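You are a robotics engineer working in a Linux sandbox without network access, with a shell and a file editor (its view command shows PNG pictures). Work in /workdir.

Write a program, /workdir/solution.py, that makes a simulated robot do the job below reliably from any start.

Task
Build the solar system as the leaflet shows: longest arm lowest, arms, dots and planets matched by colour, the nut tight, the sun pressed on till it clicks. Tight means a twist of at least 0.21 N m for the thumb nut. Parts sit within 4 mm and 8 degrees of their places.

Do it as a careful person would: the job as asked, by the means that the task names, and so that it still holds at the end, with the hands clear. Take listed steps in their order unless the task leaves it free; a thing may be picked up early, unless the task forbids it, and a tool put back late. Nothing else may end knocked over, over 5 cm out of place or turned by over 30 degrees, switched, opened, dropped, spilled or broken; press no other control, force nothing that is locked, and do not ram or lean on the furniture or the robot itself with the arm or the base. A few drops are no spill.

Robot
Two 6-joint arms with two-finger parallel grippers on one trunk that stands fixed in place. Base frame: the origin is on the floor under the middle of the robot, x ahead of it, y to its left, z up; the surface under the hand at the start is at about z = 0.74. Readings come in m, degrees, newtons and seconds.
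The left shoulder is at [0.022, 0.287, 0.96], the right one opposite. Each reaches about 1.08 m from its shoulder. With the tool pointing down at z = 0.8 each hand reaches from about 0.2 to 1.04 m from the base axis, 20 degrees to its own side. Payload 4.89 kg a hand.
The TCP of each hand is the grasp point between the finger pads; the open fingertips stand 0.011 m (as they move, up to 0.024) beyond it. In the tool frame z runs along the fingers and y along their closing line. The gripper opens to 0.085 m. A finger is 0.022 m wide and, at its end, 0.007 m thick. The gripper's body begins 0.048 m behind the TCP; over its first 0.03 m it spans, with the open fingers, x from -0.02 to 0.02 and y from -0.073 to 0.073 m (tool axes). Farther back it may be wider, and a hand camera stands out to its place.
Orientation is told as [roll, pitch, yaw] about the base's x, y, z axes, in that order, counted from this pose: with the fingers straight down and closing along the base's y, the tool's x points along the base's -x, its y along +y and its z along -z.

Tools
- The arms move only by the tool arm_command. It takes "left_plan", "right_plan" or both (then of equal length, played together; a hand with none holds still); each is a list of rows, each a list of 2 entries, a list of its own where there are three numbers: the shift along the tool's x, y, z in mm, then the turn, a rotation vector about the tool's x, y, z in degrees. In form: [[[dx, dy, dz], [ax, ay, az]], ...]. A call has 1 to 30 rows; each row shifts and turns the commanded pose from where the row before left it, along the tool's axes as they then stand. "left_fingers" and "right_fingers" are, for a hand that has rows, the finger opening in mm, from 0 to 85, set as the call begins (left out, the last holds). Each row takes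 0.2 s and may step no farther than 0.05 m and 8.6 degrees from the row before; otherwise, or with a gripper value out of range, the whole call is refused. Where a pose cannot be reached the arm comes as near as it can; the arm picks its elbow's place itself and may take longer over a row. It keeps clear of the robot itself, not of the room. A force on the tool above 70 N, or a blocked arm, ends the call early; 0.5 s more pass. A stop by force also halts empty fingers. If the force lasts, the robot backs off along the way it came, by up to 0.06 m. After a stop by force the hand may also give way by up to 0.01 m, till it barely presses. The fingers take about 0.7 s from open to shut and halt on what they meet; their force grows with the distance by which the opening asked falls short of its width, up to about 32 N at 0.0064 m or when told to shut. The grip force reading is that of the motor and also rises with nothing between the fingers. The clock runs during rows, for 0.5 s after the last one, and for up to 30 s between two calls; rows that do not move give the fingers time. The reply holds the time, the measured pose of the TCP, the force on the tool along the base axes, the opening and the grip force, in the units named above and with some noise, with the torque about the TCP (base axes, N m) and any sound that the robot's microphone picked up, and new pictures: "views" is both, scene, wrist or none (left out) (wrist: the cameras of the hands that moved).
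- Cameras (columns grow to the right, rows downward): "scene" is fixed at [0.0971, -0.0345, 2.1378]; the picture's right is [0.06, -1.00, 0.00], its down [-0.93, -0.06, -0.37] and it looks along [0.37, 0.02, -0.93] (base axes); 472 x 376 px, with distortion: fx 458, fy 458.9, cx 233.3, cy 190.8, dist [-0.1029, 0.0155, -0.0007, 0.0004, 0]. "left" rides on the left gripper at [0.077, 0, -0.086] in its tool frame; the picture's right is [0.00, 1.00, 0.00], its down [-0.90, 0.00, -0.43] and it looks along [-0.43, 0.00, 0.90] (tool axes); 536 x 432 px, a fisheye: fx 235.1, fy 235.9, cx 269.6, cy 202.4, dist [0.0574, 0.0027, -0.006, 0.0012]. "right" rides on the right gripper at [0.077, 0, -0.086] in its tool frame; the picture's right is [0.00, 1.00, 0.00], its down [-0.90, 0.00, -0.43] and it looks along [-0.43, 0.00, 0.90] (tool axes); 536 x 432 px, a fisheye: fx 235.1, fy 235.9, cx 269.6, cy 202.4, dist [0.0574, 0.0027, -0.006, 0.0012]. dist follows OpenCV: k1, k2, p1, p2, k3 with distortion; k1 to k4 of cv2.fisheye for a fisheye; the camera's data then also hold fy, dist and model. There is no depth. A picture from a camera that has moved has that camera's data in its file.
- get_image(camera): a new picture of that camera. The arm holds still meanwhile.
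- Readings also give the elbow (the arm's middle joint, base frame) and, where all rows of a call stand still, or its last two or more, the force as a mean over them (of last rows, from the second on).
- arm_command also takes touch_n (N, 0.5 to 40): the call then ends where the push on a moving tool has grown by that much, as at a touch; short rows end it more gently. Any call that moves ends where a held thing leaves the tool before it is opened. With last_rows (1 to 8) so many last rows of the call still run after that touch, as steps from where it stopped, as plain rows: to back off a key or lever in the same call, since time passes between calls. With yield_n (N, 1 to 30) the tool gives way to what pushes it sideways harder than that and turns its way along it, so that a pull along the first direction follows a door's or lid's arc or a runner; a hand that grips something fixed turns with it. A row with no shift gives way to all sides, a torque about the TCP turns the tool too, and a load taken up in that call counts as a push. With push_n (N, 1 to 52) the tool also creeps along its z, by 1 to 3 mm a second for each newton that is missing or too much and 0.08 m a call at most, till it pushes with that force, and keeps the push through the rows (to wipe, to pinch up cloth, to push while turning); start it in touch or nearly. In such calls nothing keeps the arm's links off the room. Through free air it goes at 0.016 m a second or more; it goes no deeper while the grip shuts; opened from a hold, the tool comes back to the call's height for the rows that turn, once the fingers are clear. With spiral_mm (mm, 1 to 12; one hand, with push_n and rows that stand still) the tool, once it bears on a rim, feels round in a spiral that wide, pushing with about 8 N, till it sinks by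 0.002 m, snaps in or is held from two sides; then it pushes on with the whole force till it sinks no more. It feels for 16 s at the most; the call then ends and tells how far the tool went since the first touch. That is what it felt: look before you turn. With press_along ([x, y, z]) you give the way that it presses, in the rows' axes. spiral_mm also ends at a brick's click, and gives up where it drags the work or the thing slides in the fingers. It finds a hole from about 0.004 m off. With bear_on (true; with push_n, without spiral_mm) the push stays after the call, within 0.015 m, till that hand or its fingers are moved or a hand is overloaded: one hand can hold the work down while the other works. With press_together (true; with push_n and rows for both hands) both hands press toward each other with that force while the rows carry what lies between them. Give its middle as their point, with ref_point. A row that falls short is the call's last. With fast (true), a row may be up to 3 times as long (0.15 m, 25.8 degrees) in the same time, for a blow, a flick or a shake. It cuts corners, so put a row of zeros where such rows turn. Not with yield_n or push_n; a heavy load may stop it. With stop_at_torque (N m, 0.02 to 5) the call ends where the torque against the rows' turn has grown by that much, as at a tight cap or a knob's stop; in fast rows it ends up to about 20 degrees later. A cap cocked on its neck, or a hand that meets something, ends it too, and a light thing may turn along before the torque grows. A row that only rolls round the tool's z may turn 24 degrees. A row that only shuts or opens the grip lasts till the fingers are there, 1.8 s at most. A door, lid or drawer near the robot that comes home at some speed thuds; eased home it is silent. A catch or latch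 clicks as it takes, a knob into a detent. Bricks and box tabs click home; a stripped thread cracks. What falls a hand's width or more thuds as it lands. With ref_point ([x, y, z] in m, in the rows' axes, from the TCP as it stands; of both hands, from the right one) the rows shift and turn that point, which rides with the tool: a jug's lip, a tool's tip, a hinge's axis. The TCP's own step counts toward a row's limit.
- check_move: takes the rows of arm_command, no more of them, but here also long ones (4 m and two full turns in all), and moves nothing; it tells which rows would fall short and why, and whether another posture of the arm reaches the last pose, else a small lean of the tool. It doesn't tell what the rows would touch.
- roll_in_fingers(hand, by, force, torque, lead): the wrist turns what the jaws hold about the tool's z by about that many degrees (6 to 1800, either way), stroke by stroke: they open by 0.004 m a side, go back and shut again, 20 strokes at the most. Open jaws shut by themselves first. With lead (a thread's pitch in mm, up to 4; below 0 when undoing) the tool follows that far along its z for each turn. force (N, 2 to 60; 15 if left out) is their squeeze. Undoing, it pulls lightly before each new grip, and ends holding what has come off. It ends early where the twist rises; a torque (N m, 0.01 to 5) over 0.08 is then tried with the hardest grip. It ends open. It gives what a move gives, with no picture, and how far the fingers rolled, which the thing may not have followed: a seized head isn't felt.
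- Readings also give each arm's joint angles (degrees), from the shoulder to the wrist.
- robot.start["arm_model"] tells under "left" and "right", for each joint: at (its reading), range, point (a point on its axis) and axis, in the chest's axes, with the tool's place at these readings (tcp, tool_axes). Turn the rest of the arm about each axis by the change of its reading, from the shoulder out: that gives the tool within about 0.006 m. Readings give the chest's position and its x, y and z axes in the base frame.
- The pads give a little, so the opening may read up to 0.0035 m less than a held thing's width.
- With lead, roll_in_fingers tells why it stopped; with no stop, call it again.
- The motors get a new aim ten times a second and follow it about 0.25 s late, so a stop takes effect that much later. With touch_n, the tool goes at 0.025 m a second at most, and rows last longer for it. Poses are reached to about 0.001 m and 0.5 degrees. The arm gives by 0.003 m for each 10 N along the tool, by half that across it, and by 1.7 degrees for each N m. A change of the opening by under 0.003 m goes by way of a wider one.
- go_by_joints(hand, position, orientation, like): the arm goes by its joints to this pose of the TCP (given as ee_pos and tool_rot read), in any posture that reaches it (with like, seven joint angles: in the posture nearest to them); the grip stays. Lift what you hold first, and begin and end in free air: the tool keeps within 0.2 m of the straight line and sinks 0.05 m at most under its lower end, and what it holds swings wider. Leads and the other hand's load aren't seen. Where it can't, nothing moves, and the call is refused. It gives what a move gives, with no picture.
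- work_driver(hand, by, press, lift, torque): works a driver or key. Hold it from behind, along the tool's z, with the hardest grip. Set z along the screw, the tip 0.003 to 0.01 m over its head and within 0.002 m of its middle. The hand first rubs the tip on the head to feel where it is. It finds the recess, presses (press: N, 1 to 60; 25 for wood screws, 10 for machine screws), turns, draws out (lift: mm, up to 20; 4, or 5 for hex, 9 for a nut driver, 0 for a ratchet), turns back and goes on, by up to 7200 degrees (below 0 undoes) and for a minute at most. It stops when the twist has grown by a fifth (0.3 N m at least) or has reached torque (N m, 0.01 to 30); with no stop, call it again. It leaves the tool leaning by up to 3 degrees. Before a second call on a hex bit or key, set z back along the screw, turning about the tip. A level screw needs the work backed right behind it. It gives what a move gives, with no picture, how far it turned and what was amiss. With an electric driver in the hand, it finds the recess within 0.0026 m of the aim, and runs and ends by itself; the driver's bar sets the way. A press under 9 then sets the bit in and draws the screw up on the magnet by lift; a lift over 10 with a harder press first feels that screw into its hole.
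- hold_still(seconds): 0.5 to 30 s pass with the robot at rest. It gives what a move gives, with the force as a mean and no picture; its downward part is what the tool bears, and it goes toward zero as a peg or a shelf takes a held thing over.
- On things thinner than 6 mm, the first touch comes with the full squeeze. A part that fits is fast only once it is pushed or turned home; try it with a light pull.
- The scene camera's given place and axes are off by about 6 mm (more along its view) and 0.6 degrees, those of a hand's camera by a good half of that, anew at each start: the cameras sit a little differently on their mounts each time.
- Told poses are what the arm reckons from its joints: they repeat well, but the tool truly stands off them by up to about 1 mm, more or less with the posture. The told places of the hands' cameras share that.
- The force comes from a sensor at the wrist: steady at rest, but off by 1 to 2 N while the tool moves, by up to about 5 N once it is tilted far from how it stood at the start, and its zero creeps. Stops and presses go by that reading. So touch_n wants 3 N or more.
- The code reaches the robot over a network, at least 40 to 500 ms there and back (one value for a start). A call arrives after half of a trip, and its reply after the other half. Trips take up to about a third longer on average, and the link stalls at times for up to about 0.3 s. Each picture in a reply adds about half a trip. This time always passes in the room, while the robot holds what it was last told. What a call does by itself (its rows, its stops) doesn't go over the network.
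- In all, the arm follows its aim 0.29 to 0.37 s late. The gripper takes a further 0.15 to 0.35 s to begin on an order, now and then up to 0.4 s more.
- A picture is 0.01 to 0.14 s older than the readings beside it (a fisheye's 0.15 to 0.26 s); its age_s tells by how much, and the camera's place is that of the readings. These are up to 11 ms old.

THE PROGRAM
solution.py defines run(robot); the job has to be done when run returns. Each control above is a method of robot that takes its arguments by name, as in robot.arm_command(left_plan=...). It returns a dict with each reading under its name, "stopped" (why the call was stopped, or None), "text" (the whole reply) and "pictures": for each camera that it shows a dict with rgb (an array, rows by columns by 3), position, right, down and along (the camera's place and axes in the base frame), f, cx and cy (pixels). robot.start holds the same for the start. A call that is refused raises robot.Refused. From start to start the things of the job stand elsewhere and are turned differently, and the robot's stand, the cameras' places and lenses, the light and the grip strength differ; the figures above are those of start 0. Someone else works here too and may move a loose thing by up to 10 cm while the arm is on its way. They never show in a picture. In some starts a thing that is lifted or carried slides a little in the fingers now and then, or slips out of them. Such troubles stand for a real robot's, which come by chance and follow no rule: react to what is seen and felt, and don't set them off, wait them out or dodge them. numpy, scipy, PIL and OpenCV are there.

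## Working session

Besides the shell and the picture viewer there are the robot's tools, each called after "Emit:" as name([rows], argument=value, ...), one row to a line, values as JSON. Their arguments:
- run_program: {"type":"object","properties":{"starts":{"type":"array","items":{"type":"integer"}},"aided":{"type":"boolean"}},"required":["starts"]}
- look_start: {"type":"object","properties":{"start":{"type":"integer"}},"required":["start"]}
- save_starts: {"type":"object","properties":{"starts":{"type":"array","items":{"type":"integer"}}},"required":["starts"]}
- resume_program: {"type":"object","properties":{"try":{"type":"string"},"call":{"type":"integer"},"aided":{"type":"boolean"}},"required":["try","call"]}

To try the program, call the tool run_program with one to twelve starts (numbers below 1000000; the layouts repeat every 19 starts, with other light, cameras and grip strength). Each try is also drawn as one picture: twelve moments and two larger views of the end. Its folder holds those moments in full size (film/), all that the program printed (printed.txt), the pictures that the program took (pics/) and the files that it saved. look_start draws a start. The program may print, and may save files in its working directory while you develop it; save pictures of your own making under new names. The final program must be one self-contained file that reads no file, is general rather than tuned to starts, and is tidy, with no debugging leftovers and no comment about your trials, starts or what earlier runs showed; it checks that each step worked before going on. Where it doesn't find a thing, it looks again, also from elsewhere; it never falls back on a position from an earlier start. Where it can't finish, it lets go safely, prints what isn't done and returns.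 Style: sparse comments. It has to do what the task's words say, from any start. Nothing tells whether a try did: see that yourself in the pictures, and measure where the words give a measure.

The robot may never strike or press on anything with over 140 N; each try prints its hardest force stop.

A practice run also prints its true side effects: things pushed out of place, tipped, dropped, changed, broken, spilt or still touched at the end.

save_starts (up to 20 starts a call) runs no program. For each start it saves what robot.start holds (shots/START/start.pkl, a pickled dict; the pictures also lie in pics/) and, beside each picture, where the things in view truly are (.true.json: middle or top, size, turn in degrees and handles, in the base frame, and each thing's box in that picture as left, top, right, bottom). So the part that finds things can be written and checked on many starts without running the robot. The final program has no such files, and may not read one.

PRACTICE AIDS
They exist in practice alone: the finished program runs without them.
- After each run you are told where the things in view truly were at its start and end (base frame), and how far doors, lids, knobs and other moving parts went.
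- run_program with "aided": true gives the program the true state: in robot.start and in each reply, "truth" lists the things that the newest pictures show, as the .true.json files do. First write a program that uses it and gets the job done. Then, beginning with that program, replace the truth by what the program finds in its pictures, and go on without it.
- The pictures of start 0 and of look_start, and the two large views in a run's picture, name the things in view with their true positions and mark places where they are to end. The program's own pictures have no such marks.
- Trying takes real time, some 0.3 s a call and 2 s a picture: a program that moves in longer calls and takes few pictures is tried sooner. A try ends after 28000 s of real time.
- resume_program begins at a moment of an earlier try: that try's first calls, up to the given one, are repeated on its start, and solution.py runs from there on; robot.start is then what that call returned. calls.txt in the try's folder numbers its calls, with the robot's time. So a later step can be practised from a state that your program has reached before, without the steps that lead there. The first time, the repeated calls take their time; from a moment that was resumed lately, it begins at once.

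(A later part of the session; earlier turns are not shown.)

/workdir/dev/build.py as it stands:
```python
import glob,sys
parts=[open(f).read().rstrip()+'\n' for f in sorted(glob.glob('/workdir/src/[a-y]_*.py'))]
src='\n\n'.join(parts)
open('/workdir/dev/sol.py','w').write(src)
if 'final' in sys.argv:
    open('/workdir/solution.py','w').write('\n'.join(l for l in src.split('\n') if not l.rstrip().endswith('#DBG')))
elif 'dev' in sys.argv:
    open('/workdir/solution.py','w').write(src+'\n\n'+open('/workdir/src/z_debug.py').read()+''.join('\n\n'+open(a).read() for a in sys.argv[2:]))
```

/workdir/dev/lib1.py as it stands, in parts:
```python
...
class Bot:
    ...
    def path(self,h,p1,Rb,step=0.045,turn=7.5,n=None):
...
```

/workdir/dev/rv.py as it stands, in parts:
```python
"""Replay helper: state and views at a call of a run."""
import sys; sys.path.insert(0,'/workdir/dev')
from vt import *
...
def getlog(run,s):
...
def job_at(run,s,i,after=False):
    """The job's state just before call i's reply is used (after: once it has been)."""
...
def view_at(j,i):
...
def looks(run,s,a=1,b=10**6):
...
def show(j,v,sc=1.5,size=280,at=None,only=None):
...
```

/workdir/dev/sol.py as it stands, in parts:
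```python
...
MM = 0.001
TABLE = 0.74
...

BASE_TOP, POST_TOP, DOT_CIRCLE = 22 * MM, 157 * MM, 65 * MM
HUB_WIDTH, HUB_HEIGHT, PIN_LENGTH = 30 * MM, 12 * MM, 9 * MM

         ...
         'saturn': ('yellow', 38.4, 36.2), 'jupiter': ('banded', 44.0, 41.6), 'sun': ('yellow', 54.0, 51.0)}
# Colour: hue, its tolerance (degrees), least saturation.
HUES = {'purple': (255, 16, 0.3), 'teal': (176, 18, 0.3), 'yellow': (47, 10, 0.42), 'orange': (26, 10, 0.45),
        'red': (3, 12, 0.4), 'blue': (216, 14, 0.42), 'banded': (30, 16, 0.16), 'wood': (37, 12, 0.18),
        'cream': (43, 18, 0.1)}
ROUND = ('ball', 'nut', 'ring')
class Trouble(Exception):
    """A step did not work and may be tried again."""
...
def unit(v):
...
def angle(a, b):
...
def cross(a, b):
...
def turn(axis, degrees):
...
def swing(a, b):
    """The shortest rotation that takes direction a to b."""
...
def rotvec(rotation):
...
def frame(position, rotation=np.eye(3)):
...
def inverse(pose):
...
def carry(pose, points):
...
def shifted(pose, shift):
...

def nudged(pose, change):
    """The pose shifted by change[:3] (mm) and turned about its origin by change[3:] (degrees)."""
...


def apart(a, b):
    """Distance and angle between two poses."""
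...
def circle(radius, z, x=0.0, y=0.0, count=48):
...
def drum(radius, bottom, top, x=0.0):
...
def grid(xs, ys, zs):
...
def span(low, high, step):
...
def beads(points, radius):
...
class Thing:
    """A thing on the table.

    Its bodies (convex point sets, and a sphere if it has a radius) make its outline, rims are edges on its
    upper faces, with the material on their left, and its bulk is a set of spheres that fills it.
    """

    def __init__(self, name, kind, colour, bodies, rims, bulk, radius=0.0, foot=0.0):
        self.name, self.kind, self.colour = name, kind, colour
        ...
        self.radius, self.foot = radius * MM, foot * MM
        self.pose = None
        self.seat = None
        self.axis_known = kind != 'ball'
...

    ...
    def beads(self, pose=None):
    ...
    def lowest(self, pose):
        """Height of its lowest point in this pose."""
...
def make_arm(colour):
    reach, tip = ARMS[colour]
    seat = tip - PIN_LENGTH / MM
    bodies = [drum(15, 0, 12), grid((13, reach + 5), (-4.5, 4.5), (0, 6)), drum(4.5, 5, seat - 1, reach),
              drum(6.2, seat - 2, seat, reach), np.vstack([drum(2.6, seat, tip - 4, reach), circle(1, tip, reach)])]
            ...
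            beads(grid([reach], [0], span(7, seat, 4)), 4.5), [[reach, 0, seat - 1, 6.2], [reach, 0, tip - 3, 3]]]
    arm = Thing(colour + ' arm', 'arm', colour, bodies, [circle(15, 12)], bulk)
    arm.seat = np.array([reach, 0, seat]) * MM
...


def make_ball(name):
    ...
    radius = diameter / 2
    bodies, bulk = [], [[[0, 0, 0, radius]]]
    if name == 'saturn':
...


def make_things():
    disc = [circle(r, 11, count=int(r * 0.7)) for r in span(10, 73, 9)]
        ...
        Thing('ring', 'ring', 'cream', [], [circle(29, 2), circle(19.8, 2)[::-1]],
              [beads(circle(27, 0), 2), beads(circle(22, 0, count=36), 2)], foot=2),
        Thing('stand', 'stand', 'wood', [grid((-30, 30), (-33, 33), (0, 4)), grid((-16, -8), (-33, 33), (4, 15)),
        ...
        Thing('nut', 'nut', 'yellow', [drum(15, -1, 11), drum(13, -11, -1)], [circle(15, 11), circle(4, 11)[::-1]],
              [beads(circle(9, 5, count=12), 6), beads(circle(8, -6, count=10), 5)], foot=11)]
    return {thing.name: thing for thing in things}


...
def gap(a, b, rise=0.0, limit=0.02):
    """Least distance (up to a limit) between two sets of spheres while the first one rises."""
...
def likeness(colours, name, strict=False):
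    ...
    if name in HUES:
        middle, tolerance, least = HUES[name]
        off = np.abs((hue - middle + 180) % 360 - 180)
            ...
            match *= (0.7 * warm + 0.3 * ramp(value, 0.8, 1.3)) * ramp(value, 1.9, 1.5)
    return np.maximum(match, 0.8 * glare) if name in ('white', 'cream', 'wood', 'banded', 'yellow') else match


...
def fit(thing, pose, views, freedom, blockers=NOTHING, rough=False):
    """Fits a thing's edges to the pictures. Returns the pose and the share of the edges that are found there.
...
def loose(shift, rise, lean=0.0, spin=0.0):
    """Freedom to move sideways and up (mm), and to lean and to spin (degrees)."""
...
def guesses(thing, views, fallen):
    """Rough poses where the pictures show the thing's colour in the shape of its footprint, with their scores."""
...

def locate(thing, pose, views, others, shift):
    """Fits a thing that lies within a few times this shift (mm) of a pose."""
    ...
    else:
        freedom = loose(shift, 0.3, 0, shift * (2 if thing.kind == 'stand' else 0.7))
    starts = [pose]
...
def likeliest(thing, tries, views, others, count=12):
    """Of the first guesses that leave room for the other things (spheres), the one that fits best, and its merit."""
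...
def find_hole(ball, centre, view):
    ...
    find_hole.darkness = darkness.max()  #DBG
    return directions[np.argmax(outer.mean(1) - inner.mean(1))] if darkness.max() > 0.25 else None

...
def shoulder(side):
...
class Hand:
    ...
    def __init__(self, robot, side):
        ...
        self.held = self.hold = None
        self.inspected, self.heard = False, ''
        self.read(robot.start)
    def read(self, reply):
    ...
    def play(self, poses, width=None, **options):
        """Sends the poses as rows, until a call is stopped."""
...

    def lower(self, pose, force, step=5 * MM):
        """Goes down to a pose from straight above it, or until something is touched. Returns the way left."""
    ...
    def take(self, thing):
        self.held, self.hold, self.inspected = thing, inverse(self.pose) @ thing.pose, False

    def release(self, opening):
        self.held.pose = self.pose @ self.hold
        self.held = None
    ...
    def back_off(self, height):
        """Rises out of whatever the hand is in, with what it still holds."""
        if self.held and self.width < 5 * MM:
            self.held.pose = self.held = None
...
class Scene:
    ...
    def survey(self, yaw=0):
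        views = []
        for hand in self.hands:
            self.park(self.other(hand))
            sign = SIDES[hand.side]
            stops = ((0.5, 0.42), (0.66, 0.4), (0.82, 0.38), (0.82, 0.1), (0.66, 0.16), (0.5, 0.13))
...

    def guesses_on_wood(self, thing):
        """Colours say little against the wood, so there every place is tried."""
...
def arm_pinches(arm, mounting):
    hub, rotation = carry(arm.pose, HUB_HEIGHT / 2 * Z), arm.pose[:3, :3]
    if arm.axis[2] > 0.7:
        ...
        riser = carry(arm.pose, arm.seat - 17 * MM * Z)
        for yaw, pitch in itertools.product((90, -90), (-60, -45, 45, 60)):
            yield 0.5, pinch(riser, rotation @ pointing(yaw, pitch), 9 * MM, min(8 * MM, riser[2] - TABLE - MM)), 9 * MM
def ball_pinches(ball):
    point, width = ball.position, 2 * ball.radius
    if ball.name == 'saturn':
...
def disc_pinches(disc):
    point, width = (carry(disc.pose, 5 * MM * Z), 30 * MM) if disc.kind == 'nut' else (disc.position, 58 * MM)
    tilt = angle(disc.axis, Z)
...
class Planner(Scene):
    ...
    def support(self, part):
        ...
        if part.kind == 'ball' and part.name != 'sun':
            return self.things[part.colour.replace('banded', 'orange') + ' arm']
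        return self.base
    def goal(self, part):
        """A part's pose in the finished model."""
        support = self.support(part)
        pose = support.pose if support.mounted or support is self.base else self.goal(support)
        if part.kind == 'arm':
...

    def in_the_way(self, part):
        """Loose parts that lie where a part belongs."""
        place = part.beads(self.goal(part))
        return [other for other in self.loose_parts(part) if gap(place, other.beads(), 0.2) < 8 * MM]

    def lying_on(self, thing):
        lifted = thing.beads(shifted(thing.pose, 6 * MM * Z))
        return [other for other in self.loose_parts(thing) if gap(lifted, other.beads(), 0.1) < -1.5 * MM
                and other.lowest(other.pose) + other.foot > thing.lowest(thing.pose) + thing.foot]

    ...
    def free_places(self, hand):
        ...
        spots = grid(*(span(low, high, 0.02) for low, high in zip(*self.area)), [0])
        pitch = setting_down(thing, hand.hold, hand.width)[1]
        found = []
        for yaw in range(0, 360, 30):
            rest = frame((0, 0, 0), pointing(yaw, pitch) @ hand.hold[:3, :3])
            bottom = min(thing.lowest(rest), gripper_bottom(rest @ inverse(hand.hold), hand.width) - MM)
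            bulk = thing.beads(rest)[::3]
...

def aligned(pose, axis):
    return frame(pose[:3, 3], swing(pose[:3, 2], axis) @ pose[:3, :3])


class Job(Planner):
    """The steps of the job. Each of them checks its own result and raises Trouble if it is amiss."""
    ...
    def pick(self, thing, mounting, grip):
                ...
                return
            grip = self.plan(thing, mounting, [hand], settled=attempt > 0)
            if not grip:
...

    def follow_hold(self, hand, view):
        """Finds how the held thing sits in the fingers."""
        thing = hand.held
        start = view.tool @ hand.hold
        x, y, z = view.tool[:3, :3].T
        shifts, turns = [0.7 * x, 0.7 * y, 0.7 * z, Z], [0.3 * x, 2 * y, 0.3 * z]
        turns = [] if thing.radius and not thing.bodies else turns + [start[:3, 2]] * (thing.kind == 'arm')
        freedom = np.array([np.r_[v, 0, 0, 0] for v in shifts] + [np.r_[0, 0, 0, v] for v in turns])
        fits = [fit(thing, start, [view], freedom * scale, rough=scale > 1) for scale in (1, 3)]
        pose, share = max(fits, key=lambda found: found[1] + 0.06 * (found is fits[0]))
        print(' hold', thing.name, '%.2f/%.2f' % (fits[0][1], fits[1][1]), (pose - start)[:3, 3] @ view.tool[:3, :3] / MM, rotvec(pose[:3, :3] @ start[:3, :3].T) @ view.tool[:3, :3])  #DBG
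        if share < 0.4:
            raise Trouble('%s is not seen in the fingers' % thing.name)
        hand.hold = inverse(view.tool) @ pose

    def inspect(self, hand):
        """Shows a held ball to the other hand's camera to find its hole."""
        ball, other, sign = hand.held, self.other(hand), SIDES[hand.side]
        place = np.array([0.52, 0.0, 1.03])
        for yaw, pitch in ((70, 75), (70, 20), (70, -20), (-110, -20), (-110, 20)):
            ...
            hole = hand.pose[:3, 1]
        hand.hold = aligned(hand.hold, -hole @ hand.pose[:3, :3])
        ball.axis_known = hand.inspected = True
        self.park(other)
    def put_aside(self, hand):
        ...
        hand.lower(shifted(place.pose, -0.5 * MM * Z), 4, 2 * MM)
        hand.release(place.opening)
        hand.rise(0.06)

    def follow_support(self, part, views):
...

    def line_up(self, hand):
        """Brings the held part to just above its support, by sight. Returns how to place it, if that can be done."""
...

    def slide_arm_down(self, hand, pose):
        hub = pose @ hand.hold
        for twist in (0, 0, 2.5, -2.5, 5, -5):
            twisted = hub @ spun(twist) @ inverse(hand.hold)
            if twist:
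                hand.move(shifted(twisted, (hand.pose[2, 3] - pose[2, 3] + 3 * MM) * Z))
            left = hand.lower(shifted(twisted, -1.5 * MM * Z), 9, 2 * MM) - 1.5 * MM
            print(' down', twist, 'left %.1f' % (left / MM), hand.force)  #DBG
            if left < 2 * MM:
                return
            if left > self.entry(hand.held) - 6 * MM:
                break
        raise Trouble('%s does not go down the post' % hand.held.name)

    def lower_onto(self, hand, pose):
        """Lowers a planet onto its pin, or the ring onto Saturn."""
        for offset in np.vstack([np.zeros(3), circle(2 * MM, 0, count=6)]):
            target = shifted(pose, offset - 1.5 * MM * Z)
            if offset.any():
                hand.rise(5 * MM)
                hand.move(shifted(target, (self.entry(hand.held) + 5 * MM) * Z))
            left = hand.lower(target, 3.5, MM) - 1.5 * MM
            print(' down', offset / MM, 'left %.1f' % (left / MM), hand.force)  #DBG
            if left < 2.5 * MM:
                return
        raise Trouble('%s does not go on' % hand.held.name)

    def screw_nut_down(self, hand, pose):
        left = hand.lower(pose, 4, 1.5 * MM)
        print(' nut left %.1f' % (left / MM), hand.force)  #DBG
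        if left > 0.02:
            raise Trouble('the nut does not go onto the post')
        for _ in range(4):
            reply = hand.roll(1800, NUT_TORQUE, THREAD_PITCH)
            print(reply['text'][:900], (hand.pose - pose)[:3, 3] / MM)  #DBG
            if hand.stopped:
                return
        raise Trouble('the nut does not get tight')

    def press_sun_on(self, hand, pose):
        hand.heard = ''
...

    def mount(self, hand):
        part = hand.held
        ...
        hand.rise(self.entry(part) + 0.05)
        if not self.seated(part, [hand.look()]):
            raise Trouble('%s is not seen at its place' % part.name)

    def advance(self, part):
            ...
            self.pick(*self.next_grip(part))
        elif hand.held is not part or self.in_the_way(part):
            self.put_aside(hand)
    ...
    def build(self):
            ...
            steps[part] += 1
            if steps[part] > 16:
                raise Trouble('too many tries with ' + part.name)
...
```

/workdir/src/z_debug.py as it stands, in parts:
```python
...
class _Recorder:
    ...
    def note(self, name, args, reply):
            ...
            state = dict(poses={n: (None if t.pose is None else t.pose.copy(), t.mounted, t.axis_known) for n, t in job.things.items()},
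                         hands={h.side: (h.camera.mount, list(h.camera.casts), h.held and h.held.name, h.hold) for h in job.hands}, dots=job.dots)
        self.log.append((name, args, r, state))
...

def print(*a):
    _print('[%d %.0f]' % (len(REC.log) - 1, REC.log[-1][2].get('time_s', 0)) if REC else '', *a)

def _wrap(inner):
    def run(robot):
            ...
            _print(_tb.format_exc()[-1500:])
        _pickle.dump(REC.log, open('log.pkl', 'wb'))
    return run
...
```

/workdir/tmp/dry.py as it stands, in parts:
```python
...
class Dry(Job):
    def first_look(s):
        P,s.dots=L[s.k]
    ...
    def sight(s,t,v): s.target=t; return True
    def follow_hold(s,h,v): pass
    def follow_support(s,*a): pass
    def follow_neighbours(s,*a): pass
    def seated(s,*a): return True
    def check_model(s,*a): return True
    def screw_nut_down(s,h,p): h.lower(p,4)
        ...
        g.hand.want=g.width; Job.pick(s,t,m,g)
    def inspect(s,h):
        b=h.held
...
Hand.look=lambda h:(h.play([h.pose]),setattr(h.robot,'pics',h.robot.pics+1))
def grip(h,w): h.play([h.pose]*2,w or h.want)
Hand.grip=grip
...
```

```bash
cd /workdir && cat > dev/ed.py <<'E'
def sub(f,a,b,n=1):
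    import glob
    p=glob.glob('/workdir/src/%s_*.py'%f)[0]; s=open(p).read()
    assert s.count(a)>=1,(f,a)
    assert n==0 or s.count(a)==n,(f,a,s.count(a))
    open(p,'w').write(s.replace(a,b))
def between(f,a,b,new):
    import glob
    p=glob.glob('/workdir/src/%s_*.py'%f)[0]; s=open(p).read()
    i=s.index(a); k=s.index(b,i+1) if b else len(s)
    open(p,'w').write(s[:i]+new+s[k:])
E
python3 - <<'E'
import sys; sys.path.insert(0,'/workdir/dev')
from ed import *
between('a',"BASE_TOP, POST_TOP","# Colour: hue",'''BASE_TOP, POST_TOP, DOT_CIRCLE, HUB_HEIGHT, PIN_LENGTH = np.array([22, 157, 65, 12, 9.5]) * MM

# Colour: distance from hub to pin, heights of the pin's collar and of its tip (mm). Longest first.
ARMS = {'purple': (172, 122.5, 132), 'teal': (154, 110.5, 120), 'yellow': (136, 98.5, 108), 'orange': (118, 86.5, 96),
        'red': (100, 74.5, 84), 'blue': (84, 62, 71), 'white': (68, 50, 59), 'grey': (52, 38, 47)}
# Name: colour, diameter, height when it stands on the flat round its hole (mm). In the leaflet's order.
BALLS = {'mars': ('red', 21.8, 19.9), 'earth': ('blue', 25.8, 24.2), 'venus': ('white', 25.0, 23.4),
         'mercury': ('grey', 18.8, 16.9), 'neptune': ('purple', 31.0, 29.9), 'uranus': ('teal', 32.0, 30.7),
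         'saturn': ('yellow', 38.7, 36.1), 'jupiter': ('orange', 44.0, 41.8), 'sun': ('yellow', 54.0, 51.0)}
''')
sub('a',"""'banded': (30, 16, 0.16), 'wood': (37, 12, 0.18),
        'cream': (43, 18, 0.1)}""","""'wood': (37, 12, 0.18), 'cream': (43, 18, 0.1),
        'jupiter': (30, 16, 0.16), 'earth': (172, 58, 0.35)}""")
sub('b',"'wood', 'banded', 'yellow')","'wood', 'jupiter', 'yellow')")
sub('b',"middle, tolerance, least = HUES[name]","middle, tolerance, least = HUES['blue' if strict and name == 'earth' else name]")
sub('a',"""and its bulk is a set of spheres that fills it.
""","""and its bulk is a set of spheres that fills it. It stands
    on its foot, so far below its origin, and is gripped at its waist (height and width).
""")
sub('a',"radius=0.0, foot=0.0):","radius=0.0, foot=0.0, waist=(0, 0)):")
sub('a',"        self.pose = None\n","        self.waist, self.girth = waist[0] * MM * Z, waist[1] * MM\n        self.pose = None\n")
sub('a',"""    reach, tip = ARMS[colour]
    seat = tip - PIN_LENGTH / MM
""","    reach, seat, tip = ARMS[colour]\n")
sub('a',"[circle(15, 12)], bulk)","[circle(15, 12)], bulk, waist=(6, 30))")
between('a',"    bodies, bulk = [], [[[0, 0, 0, radius]]]","def make_things",'''    bodies, bulk, waist = [], [[[0, 0, 0, radius]]], (0, diameter)
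    if name == 'saturn':
        bodies, waist = [drum(22.5, -4, -2)], (-3, 45)
        bulk.append(beads(circle(20.5, -3, count=24), 2))
    return Thing(name, 'ball', name if name in HUES else colour, bodies, [], bulk, radius, height - radius, waist)


''')
sub('a',"count=36), 2)], foot=2)","count=36), 2)], foot=2, waist=(0, 58))")
sub('a',"count=10), 5)], foot=11)]","count=10), 5)], foot=11, waist=(5, 30))]")

sub('f',"carry(arm.pose, HUB_HEIGHT / 2 * Z)","carry(arm.pose, arm.waist)")
sub('f',"HUB_WIDTH","arm.girth",0)
between('f',"    point, width = ball.position, 2","    for yaw, pitch in","    point, width = carry(ball.pose, ball.waist), ball.girth\n")
between('f',"    point, width = (carry(disc.pose","    tilt =","    point, width = carry(disc.pose, disc.waist), disc.girth\n")
sub('f',"part.colour.replace('banded', 'orange') + ' arm'","BALLS[part.name][0] + ' arm'")
between('f',"    def in_the_way","    def lying_on",'''    def in_the_way(self, part):
        """Loose parts that lie where an arm belongs or would be trapped under it."""
        if part.kind != 'arm':
            return []
        goal = self.goal(part)
        place = part.beads(shifted(goal, (TABLE - goal[2, 3]) * Z))
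        return [other for other in self.loose_parts(part) if gap(place, other.beads(), 0.2) < 15 * MM]

''')
sub('f',"        pitch = setting_down(thing, hand.hold, hand.width)[1]\n","        tilt, pitch = setting_down(thing, hand.hold, hand.width)\n")
sub('f',"            bottom = min(thing.lowest(rest)","            if thing.kind != 'ball' and tilt < 25:\n                rest = aligned(rest, Z)\n            bottom = min(thing.lowest(rest)")
between('g',"def aligned(","class Job","")
sub('a',"def nudged(",'''def aligned(pose, axis):
    return frame(pose[:3, 3], swing(pose[:3, 2], axis) @ pose[:3, :3])


def nudged(''')
sub('c',"darkness.max() > 0.25","darkness.max() > 0.15")
between('e',"    def guesses_on_wood","    def first_look",'''    def other_guesses(self, thing):
        """Colours say little against the wood, so there every place is tried."""
        found = []
        for name, x, y, top in (('stand', 14, 28, 15), ('board', 98, 42, 10)):
            support = self.things[name]
            if thing.kind in ROUND and support.pose is not None:
                spots = grid(span(-x, x, 14), span(-y, y, 14), [top]) * MM + thing.foot * Z
                found += [(frame(spot), 0.2) for spot in carry(support.pose, spots)]
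        return found

    def find(self, views, thorough=True):
        """Looks in the pictures for all things whose place is not known. The surest are settled first."""
        for last, leasts in [(False, (0.75, 0.65, 0.55))] + [(True, (0.55, 0.48, 0.42))] * thorough:
            missing = [thing for thing in self.things.values() if thing.pose is None]
            tries = {thing: guesses(thing, views, fallen=last or len(missing) < 6) for thing in missing}
            for least, thing in itertools.product(leasts, missing):
                if thing.pose is None:
                    extra = self.other_guesses(thing) if last else []
                    pose, merit = likeliest(thing, extra + tries[thing], views, self.beads(), 12 + len(extra))
                    if merit > (least if thing.kind in ROUND else max(0.42, least - 0.12)):
                        thing.pose, thing.axis_known = pose, thing.kind != 'ball'
                        thing.merit = merit  #DBG

''')
between('d',"    def lower(self, pose","    def grip(",'''    def lower(self, pose, force, step=5 * MM, **options):
        """Goes down to a pose from straight above it, or until something is touched. Returns the way left."""
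        heights = span(max(self.pose[2, 3] - pose[2, 3], 1e-4), 0, step)[1:]
        self.play([shifted(pose, height * Z) for height in heights], touch_n=force, **options)
        return self.pose[2, 3] - pose[2, 3]

    def slide(self, height, force, step, sideways):
        """Goes down a post or pin to this height, giving way to it sideways. Returns the way left."""
        while True:
            left = self.pose[2, 3] - height
            self.lower(shifted(self.pose, -min(left, 25 * step) * Z), force, step, yield_n=sideways)
            print('  slide', (self.pose[2, 3] - height) / MM, self.pose[:2, 3] / MM, self.reply[self.side + '_tool_rot'], self.force, self.stopped)  #DBG
            if self.stopped or left < 25 * step or self.pose[2, 3] - height > left - step:
                return self.pose[2, 3] - height

''')
sub('d',"inverse(self.pose) @ thing.pose, False\n","inverse(self.pose) @ thing.pose, False\n        if self.width > 0.6 * thing.girth:\n            self.hold[1, 3] -= carry(self.hold, thing.waist)[1]\n")
between('g',"    def follow_hold(","    def inspect(",'''    def follow_hold(self, hand, view):
        """Finds how the held thing sits in the fingers: it can slide and turn only between the flat pads."""
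        thing, start, closing = hand.held, view.tool @ hand.hold, view.tool[:3, 1]
        pivot = carry(start, thing.waist) if hand.width > 0.6 * thing.girth else carry(view.tool, 15 * MM * Z)
        sight = unit(pivot - view.eye)
        turns = [2 * closing] * bool(thing.bodies or thing.rims) + [0.7 * start[:3, 2]] * (thing.kind == 'arm')
        freedom = np.array([np.r_[0.7 * cross(sight, closing), 0, 0, 0]]
                           + [np.r_[cross(np.radians(v), start[:3, 3] - pivot) / MM, v] for v in turns])
        centring = np.r_[0.1 * closing, 0, 0, 0]
        pose, share = fit(thing, start, [view], np.vstack([freedom, centring]))
        slid, slid_share = fit(thing, start, [view], np.vstack([4 * freedom, centring, np.r_[sight, 0, 0, 0]]), rough=True)
        print(' hold', thing.name, '%.2f/%.2f' % (share, slid_share), *[(f(p) @ view.tool[:3, :3]) for p in (pose, slid) for f in (lambda p: (p - start)[:3, 3] / MM, lambda p: rotvec(p[:3, :3] @ start[:3, :3].T))][:4 if slid_share > share + 0.1 else 2], 'SLID' * bool(slid_share > share + 0.1))  #DBG
        if slid_share > share + 0.1:
            pose, share, hand.inspected = slid, slid_share, False
        if share < 0.35:
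            raise Trouble('%s is not seen in the fingers' % thing.name)
        hand.hold = inverse(view.tool) @ pose

''')
between('g',"        support = self.support(part)\n        if support is not self.base","    def line_up",'''        if self.support(part) is not self.base:
            self.seated(self.support(part), views, 0.55)

''')
between('g',"    def slide_arm_down","    def press_sun_on",'''    def slide_arm_down(self, hand, pose):
        entry = self.entry(hand.held)
        if hand.lower(shifted(pose, (entry - 0.016) * Z), 4, 1.5 * MM) > 8 * MM:
            raise Trouble('%s does not go onto the post' % hand.held.name)
        for twist in (0, 0, 2.5, -5, 7.5, -10):
            if twist:
                hand.move(hand.pose @ hand.hold @ frame(2 * MM * Z, turn(Z, twist)) @ inverse(hand.hold))
            left = hand.slide(pose[2, 3] - 2 * MM, 13, 2 * MM, 3) - 2 * MM
            print(' down', twist, 'left %.1f' % (left / MM), hand.force, (hand.pose - pose)[:2, 3] / MM, rotvec(hand.pose[:3, :3] @ pose[:3, :3].T))  #DBG
            if left < 3 * MM:
                return
        raise Trouble('%s does not go down the post' % hand.held.name)

    def lower_onto(self, hand, pose):
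        """Lowers a planet onto its pin, or the ring onto Saturn, feeling round for the way in."""
        entry = self.entry(hand.held)
        for offset in np.vstack([np.zeros(3), circle(2.5 * MM, 0, count=5)]):
            target = shifted(pose, offset - 1.5 * MM * Z)
            if offset.any():
                hand.rise(5 * MM)
                hand.move(shifted(target, (entry + 6 * MM) * Z))
            left = hand.lower(target, 3.5, MM) - 1.5 * MM
            print(' down', offset / MM, 'left %.1f' % (left / MM), hand.force)  #DBG
            for _ in range(2):
                if MM < left < entry - MM:
                    left = hand.slide(target[2, 3], 6, MM, 1.5) - 1.5 * MM
            if left < 3 * MM:
                return
        raise Trouble('%s does not go on' % hand.held.name)

    def screw_nut_down(self, hand, pose):
        left = hand.lower(pose, 4, 1.5 * MM)
        print(' nut left %.1f' % (left / MM), hand.force)  #DBG
        if left > 0.02:
            raise Trouble('the nut does not go onto the post')
        for _ in range(6):
            hand.roll(1800, NUT_TORQUE, THREAD_PITCH)
            print(' roll', hand.reply.get('fingers rolled'), hand.stopped, hand.heard, (hand.pose - pose)[:3, 3] / MM)  #DBG
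            if 'torque asked for' in hand.stopped:
                return
        raise Trouble('the nut does not get tight')

''')
between('g',"    def seated(","    def mount(",'''    def seated(self, part, views, least=0.4):
        """Whether the pictures show a part at its place in the model; its pose is brought up to date."""
        goal = self.goal(part)
        freedom = loose(0.3, 0.5, 0.3, 2) if part.kind == 'arm' else loose(1, 1, 3 * bool(part.bodies or part.rims))
        pose, share = fit(part, goal, views, freedom, self.beads(part), rough=True)
        print(' seated', part.name, '%.2f' % share, (pose - goal)[:3, 3] / MM, rotvec(goal[:3, :3].T @ pose[:3, :3]))  #DBG
        distance, turned = apart(pose, goal)
        if share < least or distance > 3.5 * MM or turned > 8:
            return False
        part.pose = pose
        return True

    def check_model(self):
        """Looks at the model from three sides. Returns the mounted parts that are not seen at their places."""
        centre = self.base.position + 0.1 * Z
        hand = min(self.hands, key=lambda hand: np.linalg.norm(shoulder(hand.side) - centre))
        self.park(self.other(hand))
        views = self.look_from(hand, [self.viewpoint(hand, centre, spin, 0.3) for spin in (-135, -45, 45, 135)])
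        self.follow_base(views)
        return [part for part in self.parts if part.mounted and not self.seated(part, views)]

''')
sub('g',"""        if not self.seated(part, [hand.look()]):
            raise""","""        if (part.kind == 'nut' or not self.seated(part, [hand.look()])) and part in self.check_model():
            part.pose, part.mounted = None, False
            raise""")
sub('g',"""        for hand in self.hands:
            self.park(hand)
""","""        print('DONE; amiss:', [part.name for part in self.check_model()])  #DBG
        for hand in self.hands:
            self.park(hand)
""")
between('z',"def print(*a):","def _wrap",'''TRACE = []


def print(*a):
    line = ' '.join(map(str, ('[%d %.0f]' % (len(REC.log) - 1, REC.log[-1][2].get('time_s', 0)), *a)))
    TRACE.append(line)
    if any(w in line for w in ('TROUBLE', 'Stopped', 'DONE')):
        _print(line[:170])


''')
sub('z',"        _pickle.dump(","        open('trace.txt', 'w').write('\\n'.join(TRACE) + '\\n')\n        _pickle.dump(")
sub('z',"dots=job.dots)","dots=job.dots, area=job.area)")
E
python3 dev/build.py dev; python3 tmp/dry.py 0 7 9 & python3 - <<'E'
import sys; sys.path.insert(0,'dev')
from rv import *
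for s,idx in ((15,(65,181)),(1,(65,85,147,207,227,291)),(12,(64,84,104,142))):
    for i in idx:
        j=job_at(10,s,i); v=view_at(j,i); h=v.hand; h.hold[1,3]-=carry(h.hold,h.held.waist)[1]; print(s,i,end=''); j.follow_hold(h,v)
E
wait
```

```text
15 65 hold purple arm 0.82/0.82 [-0.77  0.01 -0.46] [ 0.13 -0.28  0.17] 
15 181 hold purple arm 0.73/0.81 [1.2  0.12 1.01] [ 0.02  4.21 -0.02] 
1 65 hold purple arm 0.84/0.83 [0.41 0.1  0.38] [-0.01  3.05  0.  ] 
1 85 hold teal arm 0.84/0.84 [0.83 0.17 0.74] [ 0.29  4.44 -0.3 ] 
1 147 hold yellow arm 0.71/0.78 [ 1.11 -0.05  0.93] [ 0.18  2.94 -0.2 ] 
1 207 hold blue arm 0.74/0.77 [0.21 0.15 0.16] [-0.57  1.2   0.83] 
1 227 hold white arm 0.60/0.64 [-0.64  0.08 -0.43] [ 0.08 -2.15 -0.15] 
1 291 hold grey arm 0.58/0.71 [0.26 0.07 0.19] [ 0.31  0.3  -0.66] [ 0.1   0.12 -0.68] [ 0.43 -6.04 -0.84] SLID
12 64 hold purple arm 0.87/0.88 [ 0.16 -0.05  0.15] [ 0.11  1.51 -0.11] 
12 84 hold teal arm 0.88/0.85 [ 0.51 -0.06  0.46] [ 0.2   4.25 -0.2 ] 
12 104 hold yellow arm 0.96/0.96 [-0.29 -0.11 -0.18] [-0.34  0.02 -0.45] 
12 142 hold red arm 0.57/0.72 [-0.66  0.01 -0.9 ] [ 0.54 -9.91 -0.44] [-0.16 -0.02 -1.77] [  1.   -12.28  -0.78] SLIDTraceback (most recent call last):
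  File "/workdir/tmp/dry.py", line 44, in <module>
    try: j.build()
         ~~~~~~~^^
  File "/workdir/dev/sol.py", line 1729, in build
    self.advance(part)
    ~~~~~~~~~~~~^^^^^^
  File "/workdir/dev/sol.py", line 1710, in advance
    self.mount(hand)
    ~~~~~~~~~~^^^^^^
  File "/workdir/dev/sol.py", line 1694, in mount
    if (part.kind == 'nut' or not self.seated(part, [hand.look()])) and part in self.check_model():
                                                                        ^^^^^^^^^^^^^^^^^^^^^^^^^^
TypeError: argument of type 'bool' is not iterable
```

```bash
cd /workdir && python3 - <<'E'
import sys; sys.path.insert(0,'/workdir/dev')
from ed import *
sub('d',"        if self.width > 0.6 * thing.girth:\n            self.hold[1, 3] -= carry(self.hold, thing.waist)[1]\n","")
between('g',"        thing, start, closing = hand.held","        if slid_share > share + 0.1:",'''        thing, closing = hand.held, view.tool[:3, 1]
        pinched = carry(hand.hold, thing.waist) if hand.width > 0.6 * thing.girth else 15 * MM * Z
        start, pivot = view.tool @ shifted(hand.hold, -pinched[1] * Y), carry(view.tool, pinched)
        sight = unit(pivot - view.eye)
        turns = [2.5 * closing] * bool(thing.bodies or thing.rims) + [0.7 * start[:3, 2]] * (thing.kind == 'arm')
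        freedom = np.array([np.r_[0.7 * cross(sight, closing), 0, 0, 0]]
                           + [np.r_[cross(np.radians(v), start[:3, 3] - pivot) / MM, v] for v in turns])
        centring, depth = np.r_[0.35 * closing, 0, 0, 0], np.r_[sight, 0, 0, 0]
        pose, share = fit(thing, start, [view], np.vstack([freedom, centring]), rough=True)
        slid, slid_share = fit(thing, start, [view], np.vstack([4 * freedom, centring, depth]), rough=True)
        print(' hold', thing.name, '%.2f/%.2f' % (share, slid_share), *[(f(p) @ view.tool[:3, :3]) for p in (pose, slid) for f in (lambda p: (p - start)[:3, 3] / MM, lambda p: rotvec(p[:3, :3] @ start[:3, :3].T))][:4 if slid_share > share + 0.1 else 2], 'SLID' * bool(slid_share > share + 0.1))  #DBG
''')
E
sed -i 's/def check_model(s,\*a): return True/def check_model(s,*a): return []/' tmp/dry.py
python3 dev/build.py dev; python3 tmp/dry.py 0 7 9 & python3 - <<'E'
import sys; sys.path.insert(0,'dev')
from rv import *
for s,idx in ((15,(65,181)),(1,(65,85,147,207,227,291)),(12,(64,84,104,142))):
    for i in idx:
        j=job_at(10,s,i); v=view_at(j,i); h=v.hand; print(s,i,[(t['yaw'],t['tilt']) for t in getlog(10,s)[i][2]['truth'] if h.held.colour+' planet' in t['name']],end=''); j.follow_hold(h,v)
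E
wait
```

```text
15 65 [(93.0, 0)] hold purple arm 0.83/0.83 [-0.67  0.49 -0.41] [-0.04 -0.15 -0.05] 
15 181 [(84.0, 0)] hold purple arm 0.77/0.93 [1.34 0.9  1.13] [ 0.25  4.87 -0.27] [-0.94  0.6   4.09] [ 0.12  7.93 -0.15] SLID
1 65 [(93.0, 0)] hold purple arm 0.88/0.86 [0.54 0.37 0.48] [ 0.07  3.57 -0.08] 
1 85 [(104.0, 0)] hold teal arm 0.83/0.84 [0.76 0.47 0.68] [ 0.38  4.64 -0.39] 
1 147 [(-102.0, 0)] hold yellow arm 0.73/0.84 [1.14 0.05 0.96] [ 0.18  3.07 -0.22] [-0.39  0.17  1.73] [ 0.35  0.01 -0.38] SLID
1 207 [(-78.0, 0)] hold blue arm 0.76/0.83 [0.32 0.66 0.24] [-0.39  0.95  0.56] 
1 227 [(-78.0, 0)] hold white arm 0.73/0.79 [-0.26  0.93 -0.09] [-0.18 -3.66  0.38] 
1 291 [] hold grey arm 0.79/0.79 [-0.04  0.59  0.05] [ 0.17 -2.75 -0.36] 
12 64 [(95.0, 0)] hold purple arm 0.87/0.87 [ 0.16 -0.21  0.15] [ 0.06  1.43 -0.06] 
12 84 [(73.0, 0)] hold teal arm 0.88/0.85 [ 0.64 -0.18  0.58] [ 0.19  5.22 -0.2 ] 
12 104 [(156.0, 0)] hold yellow arm 0.99/0.99 [-0.35 -0.31 -0.23] [-0.34  0.1  -0.45] 
12 142 [(-150.0, 12)] hold red arm 0.69/0.70 [-0.8  -0.03 -1.08] [  0.98 -12.02  -0.7 ] 
7 sim 953 cpu 30 calls 412 pics 126 pick yellow L aside 1.3 35; aside yellow [0.76 0.17 0.77] 3.0 0
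9 sim 1015 cpu 23 calls 435 pics 130 pick white R aside 0.3 -0; aside white [ 0.72 -0.08  0.77] 1.7 0; pick sun R aside 0.3 -0; aside sun [0.44 0.14 0.77] 0.9 0
```

```bash
cd /workdir && python3 - <<'E'
import sys; sys.path.insert(0,'dev')
from rv import *
ims=[]
for s,i in ((15,181),(1,85),(1,147),(1,227),(12,84),(1,207)):
    j=job_at(10,s,i); v=view_at(j,i); h=v.hand; t=h.held; ims.append(show(j,v,2.2,210,carry(v.tool@h.hold,15*MM*X),[t.name]))
    tr=truth_at(getlog(10,s),i)[t.name][0]; print(s,i,((v.tool@h.hold)-tr)[:3,3]/MM, job_at(10,s,i-4).things[t.name].pose[2,3]-TABLE)
sheet(ims,3)
for s in (0,1,12):
    log=getlog(10,s); o=[]
    for i in looks(10,s,56):
        side=list(log[i][2]['pictures'])[0]; held=log[i][3]['hands'][side][2]
        if held:
            tr=truth_at(log,i).get(held)
            if tr: o.append((held[:3],tr[1]))
    print(s,[(k,[x[1] for x in g]) for k,g in itertools.groupby(o,lambda x:x[0])])
E
```

```text
15 181 [-0.88 -1.19  4.05] 0.004249213301194654
1 85 [0.32 0.1  0.42] 0.00022087604837184305
1 147 [0.15 0.63 1.56] 0.0009698626255195686
1 227 [ 0.12  0.57 -0.13] 6.924042310096912e-05
12 84 [ 0.43 -0.58  0.72] 0.00031769443415663456
1 207 [ 0.19 -0.61  0.26] 6.844415500972811e-05
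0 [('jup', [0, 0]), ('pur', [0, 3, 4]), ('tea', [0, 1, 1]), ('yel', [0, 0, 1]), ('ora', [0, 1, 1]), ('red', [0, 1, 1]), ('blu', [0, 1, 1]), ('whi', [0, 3, 3]), ('gre', [0, 0, 0, 0, 0]), ('mar', [1, 1, 1]), ('ear', [0, 1, 1, 0, 0, 0, 0, 0, 0, 2, 1]), ('ven', [1, 1, 2]), ('nep', [0, 3, 3]), ('ura', [1, 3, 3]), ('sat', [1, 3, 35, 35, 35, 35, 35, 35, 3, 35, 35, 35, 35, 35, 35, 3, 35, 35, 35, 35, 35, 35, 3, 35, 35, 35, 35, 35, 35])]
1 [('pur', [0, 2, 5]), ('tea', [0, 4, 7, 38, 39, 39, 39, 38, 39, 2, 5]), ('yel', [0, 0, 2]), ('ora', [0, 1, 1]), ('red', [0, 1, 1]), ('blu', [0, 3, 4]), ('whi', [0, 6, 6, 27, 27, 27, 27, 27, 27, 3, 3]), ('mar', [0, 4, 4]), ('ear', [0, 1, 1]), ('ven', [0, 1, 1]), ('nep', [0, 0, 1, 0, 0]), ('ura', [1, 2, 2]), ('sat', [1, 3, 1]), ('jup', [0, 2, 20, 20, 20, 20, 20, 20, 3, 20, 20, 20, 20, 20, 20, 2, 20, 20, 20, 20, 20, 20, 3, 20, 20, 20, 20, 20, 20])]
12 [('pur', [0, 0, 1]), ('tea', [0, 3, 5]), ('yel', [0, 0, 0]), ('ora', [1, 1, 0]), ('red', [12, 77, 77, 77, 77, 77, 77, 12])]
```

View /workdir/tmp/a.png

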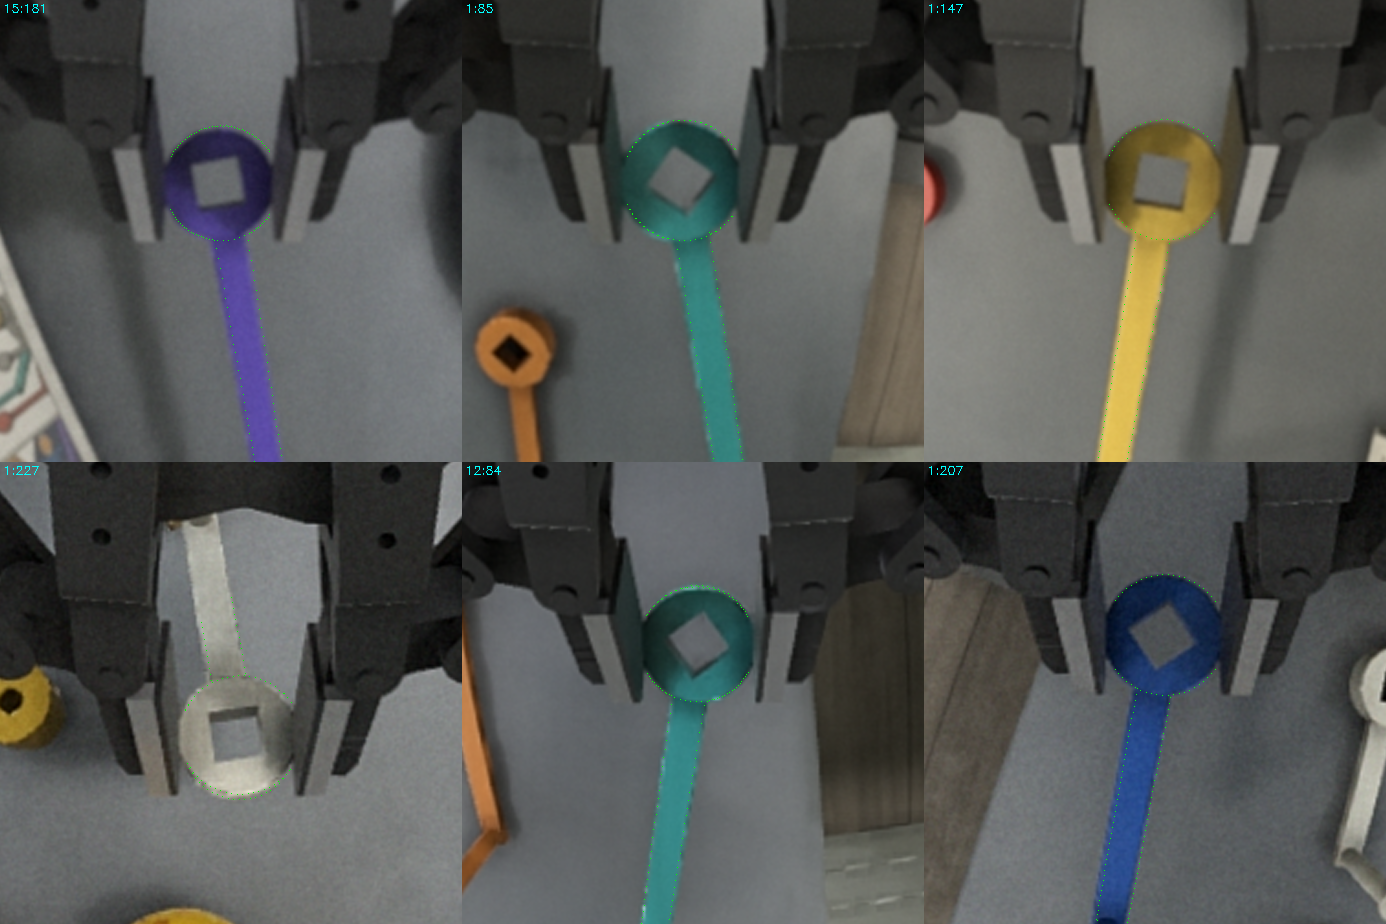

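```bash
cd /workdir && python3 - <<'E'
import sys; sys.path.insert(0,'/workdir/dev')
from ed import *
between('g',"        turns = [2.5 * closing]","        if share < 0.35",'''
        def about(axis):
            return np.r_[cross(np.radians(axis), start[:3, 3] - pivot) / MM, axis]

        across, centring, depth = (np.r_[v, 0, 0, 0] for v in (0.7 * cross(sight, closing), 0.35 * closing, sight))
        spin, droop = about(0.5 * start[:3, 2] * (thing.kind == 'arm')), about(8 * closing * bool(thing.bodies or thing.rims))
        pose, share = fit(thing, start, [view], np.array([across, centring, spin]), rough=True)
        slid, slid_share = fit(thing, start, [view], np.array([4 * across, centring, 5 * spin, droop, depth]), rough=True)
        print(' hold', thing.name, '%.2f/%.2f' % (share, slid_share), *[(f(p) @ view.tool[:3, :3]) for p in (pose, slid) for f in (lambda p: (p - start)[:3, 3] / MM, lambda p: rotvec(p[:3, :3] @ start[:3, :3].T))][:4 if slid_share > share + 0.17 else 2], 'SLID' * bool(slid_share > share + 0.17))  #DBG
        # One picture says little about depth and lean, so they are changed only on clear evidence.
        if slid_share > share + 0.17:
            pose, share, hand.inspected = slid, slid_share, False
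''')
sub('g',"        hand.hold = aligned(hand.hold, -hole @ hand.pose[:3, :3])\n","""        axis = -hole @ hand.pose[:3, :3]
        if angle(axis, hand.hold[:3, 2]) > 9:
            hand.hold = aligned(hand.hold, axis)
""")
sub('g',"""        hand.release(place.opening)
        hand.rise(0.06)""","""        hand.release(place.opening)
        thing.pose = settled(thing, thing.pose)
        hand.rise(0.06)""")
sub('c',"def locate(",'''def settled(thing, pose):
    """The pose in which a thing comes to rest on the table."""
    if thing.kind != 'ball' and pose[2, 2] > 0.99:
        pose = aligned(pose, Z)
    return shifted(pose, (TABLE - thing.lowest(pose)) * Z)


def locate(''')
sub('c',"        freedom = loose(shift, 0.3, 0, shift * (2 if thing.kind == 'stand' else 0.7))","        pose, freedom = settled(thing, pose), loose(shift, 0.1, 0, shift * (2 if thing.kind == 'stand' else 0.7))")
sub('f',"settled","steady",0)
sub('f',"A hand that has steady over its work","A hand that is steady over its work")
sub('g',"settled=attempt","steady=attempt")
sub('d',"self.held, self.hold, self.inspected = thing, inverse(self.pose) @ thing.pose, False","self.held, self.hold = thing, inverse(self.pose) @ thing.pose\n        self.inspected, self.failures = False, 0")
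sub('d',"self.inspected, self.heard = False, ''","self.inspected, self.failures, self.heard = False, 0, ''")
sub('d',"        if self.held and self.width < 5 * MM:","        self.inspected, self.failures = False, self.failures + 1\n        if self.held and self.width < 5 * MM:")
sub('g',"elif hand.held is not part or self.in_the_way(part):","elif hand.held is not part or hand.failures > 1 or self.in_the_way(part):")
sub('g',"            if steps[part] > 16:","            if steps[part] > 24:")
E
python3 dev/build.py dev; python3 tmp/dry.py 1 1
```

```text
1 sim 1019 cpu 21 calls 433 pics 132 (tilted 146); aside neptune [ 0.69 -0.12  0.77] 1.9 102
```

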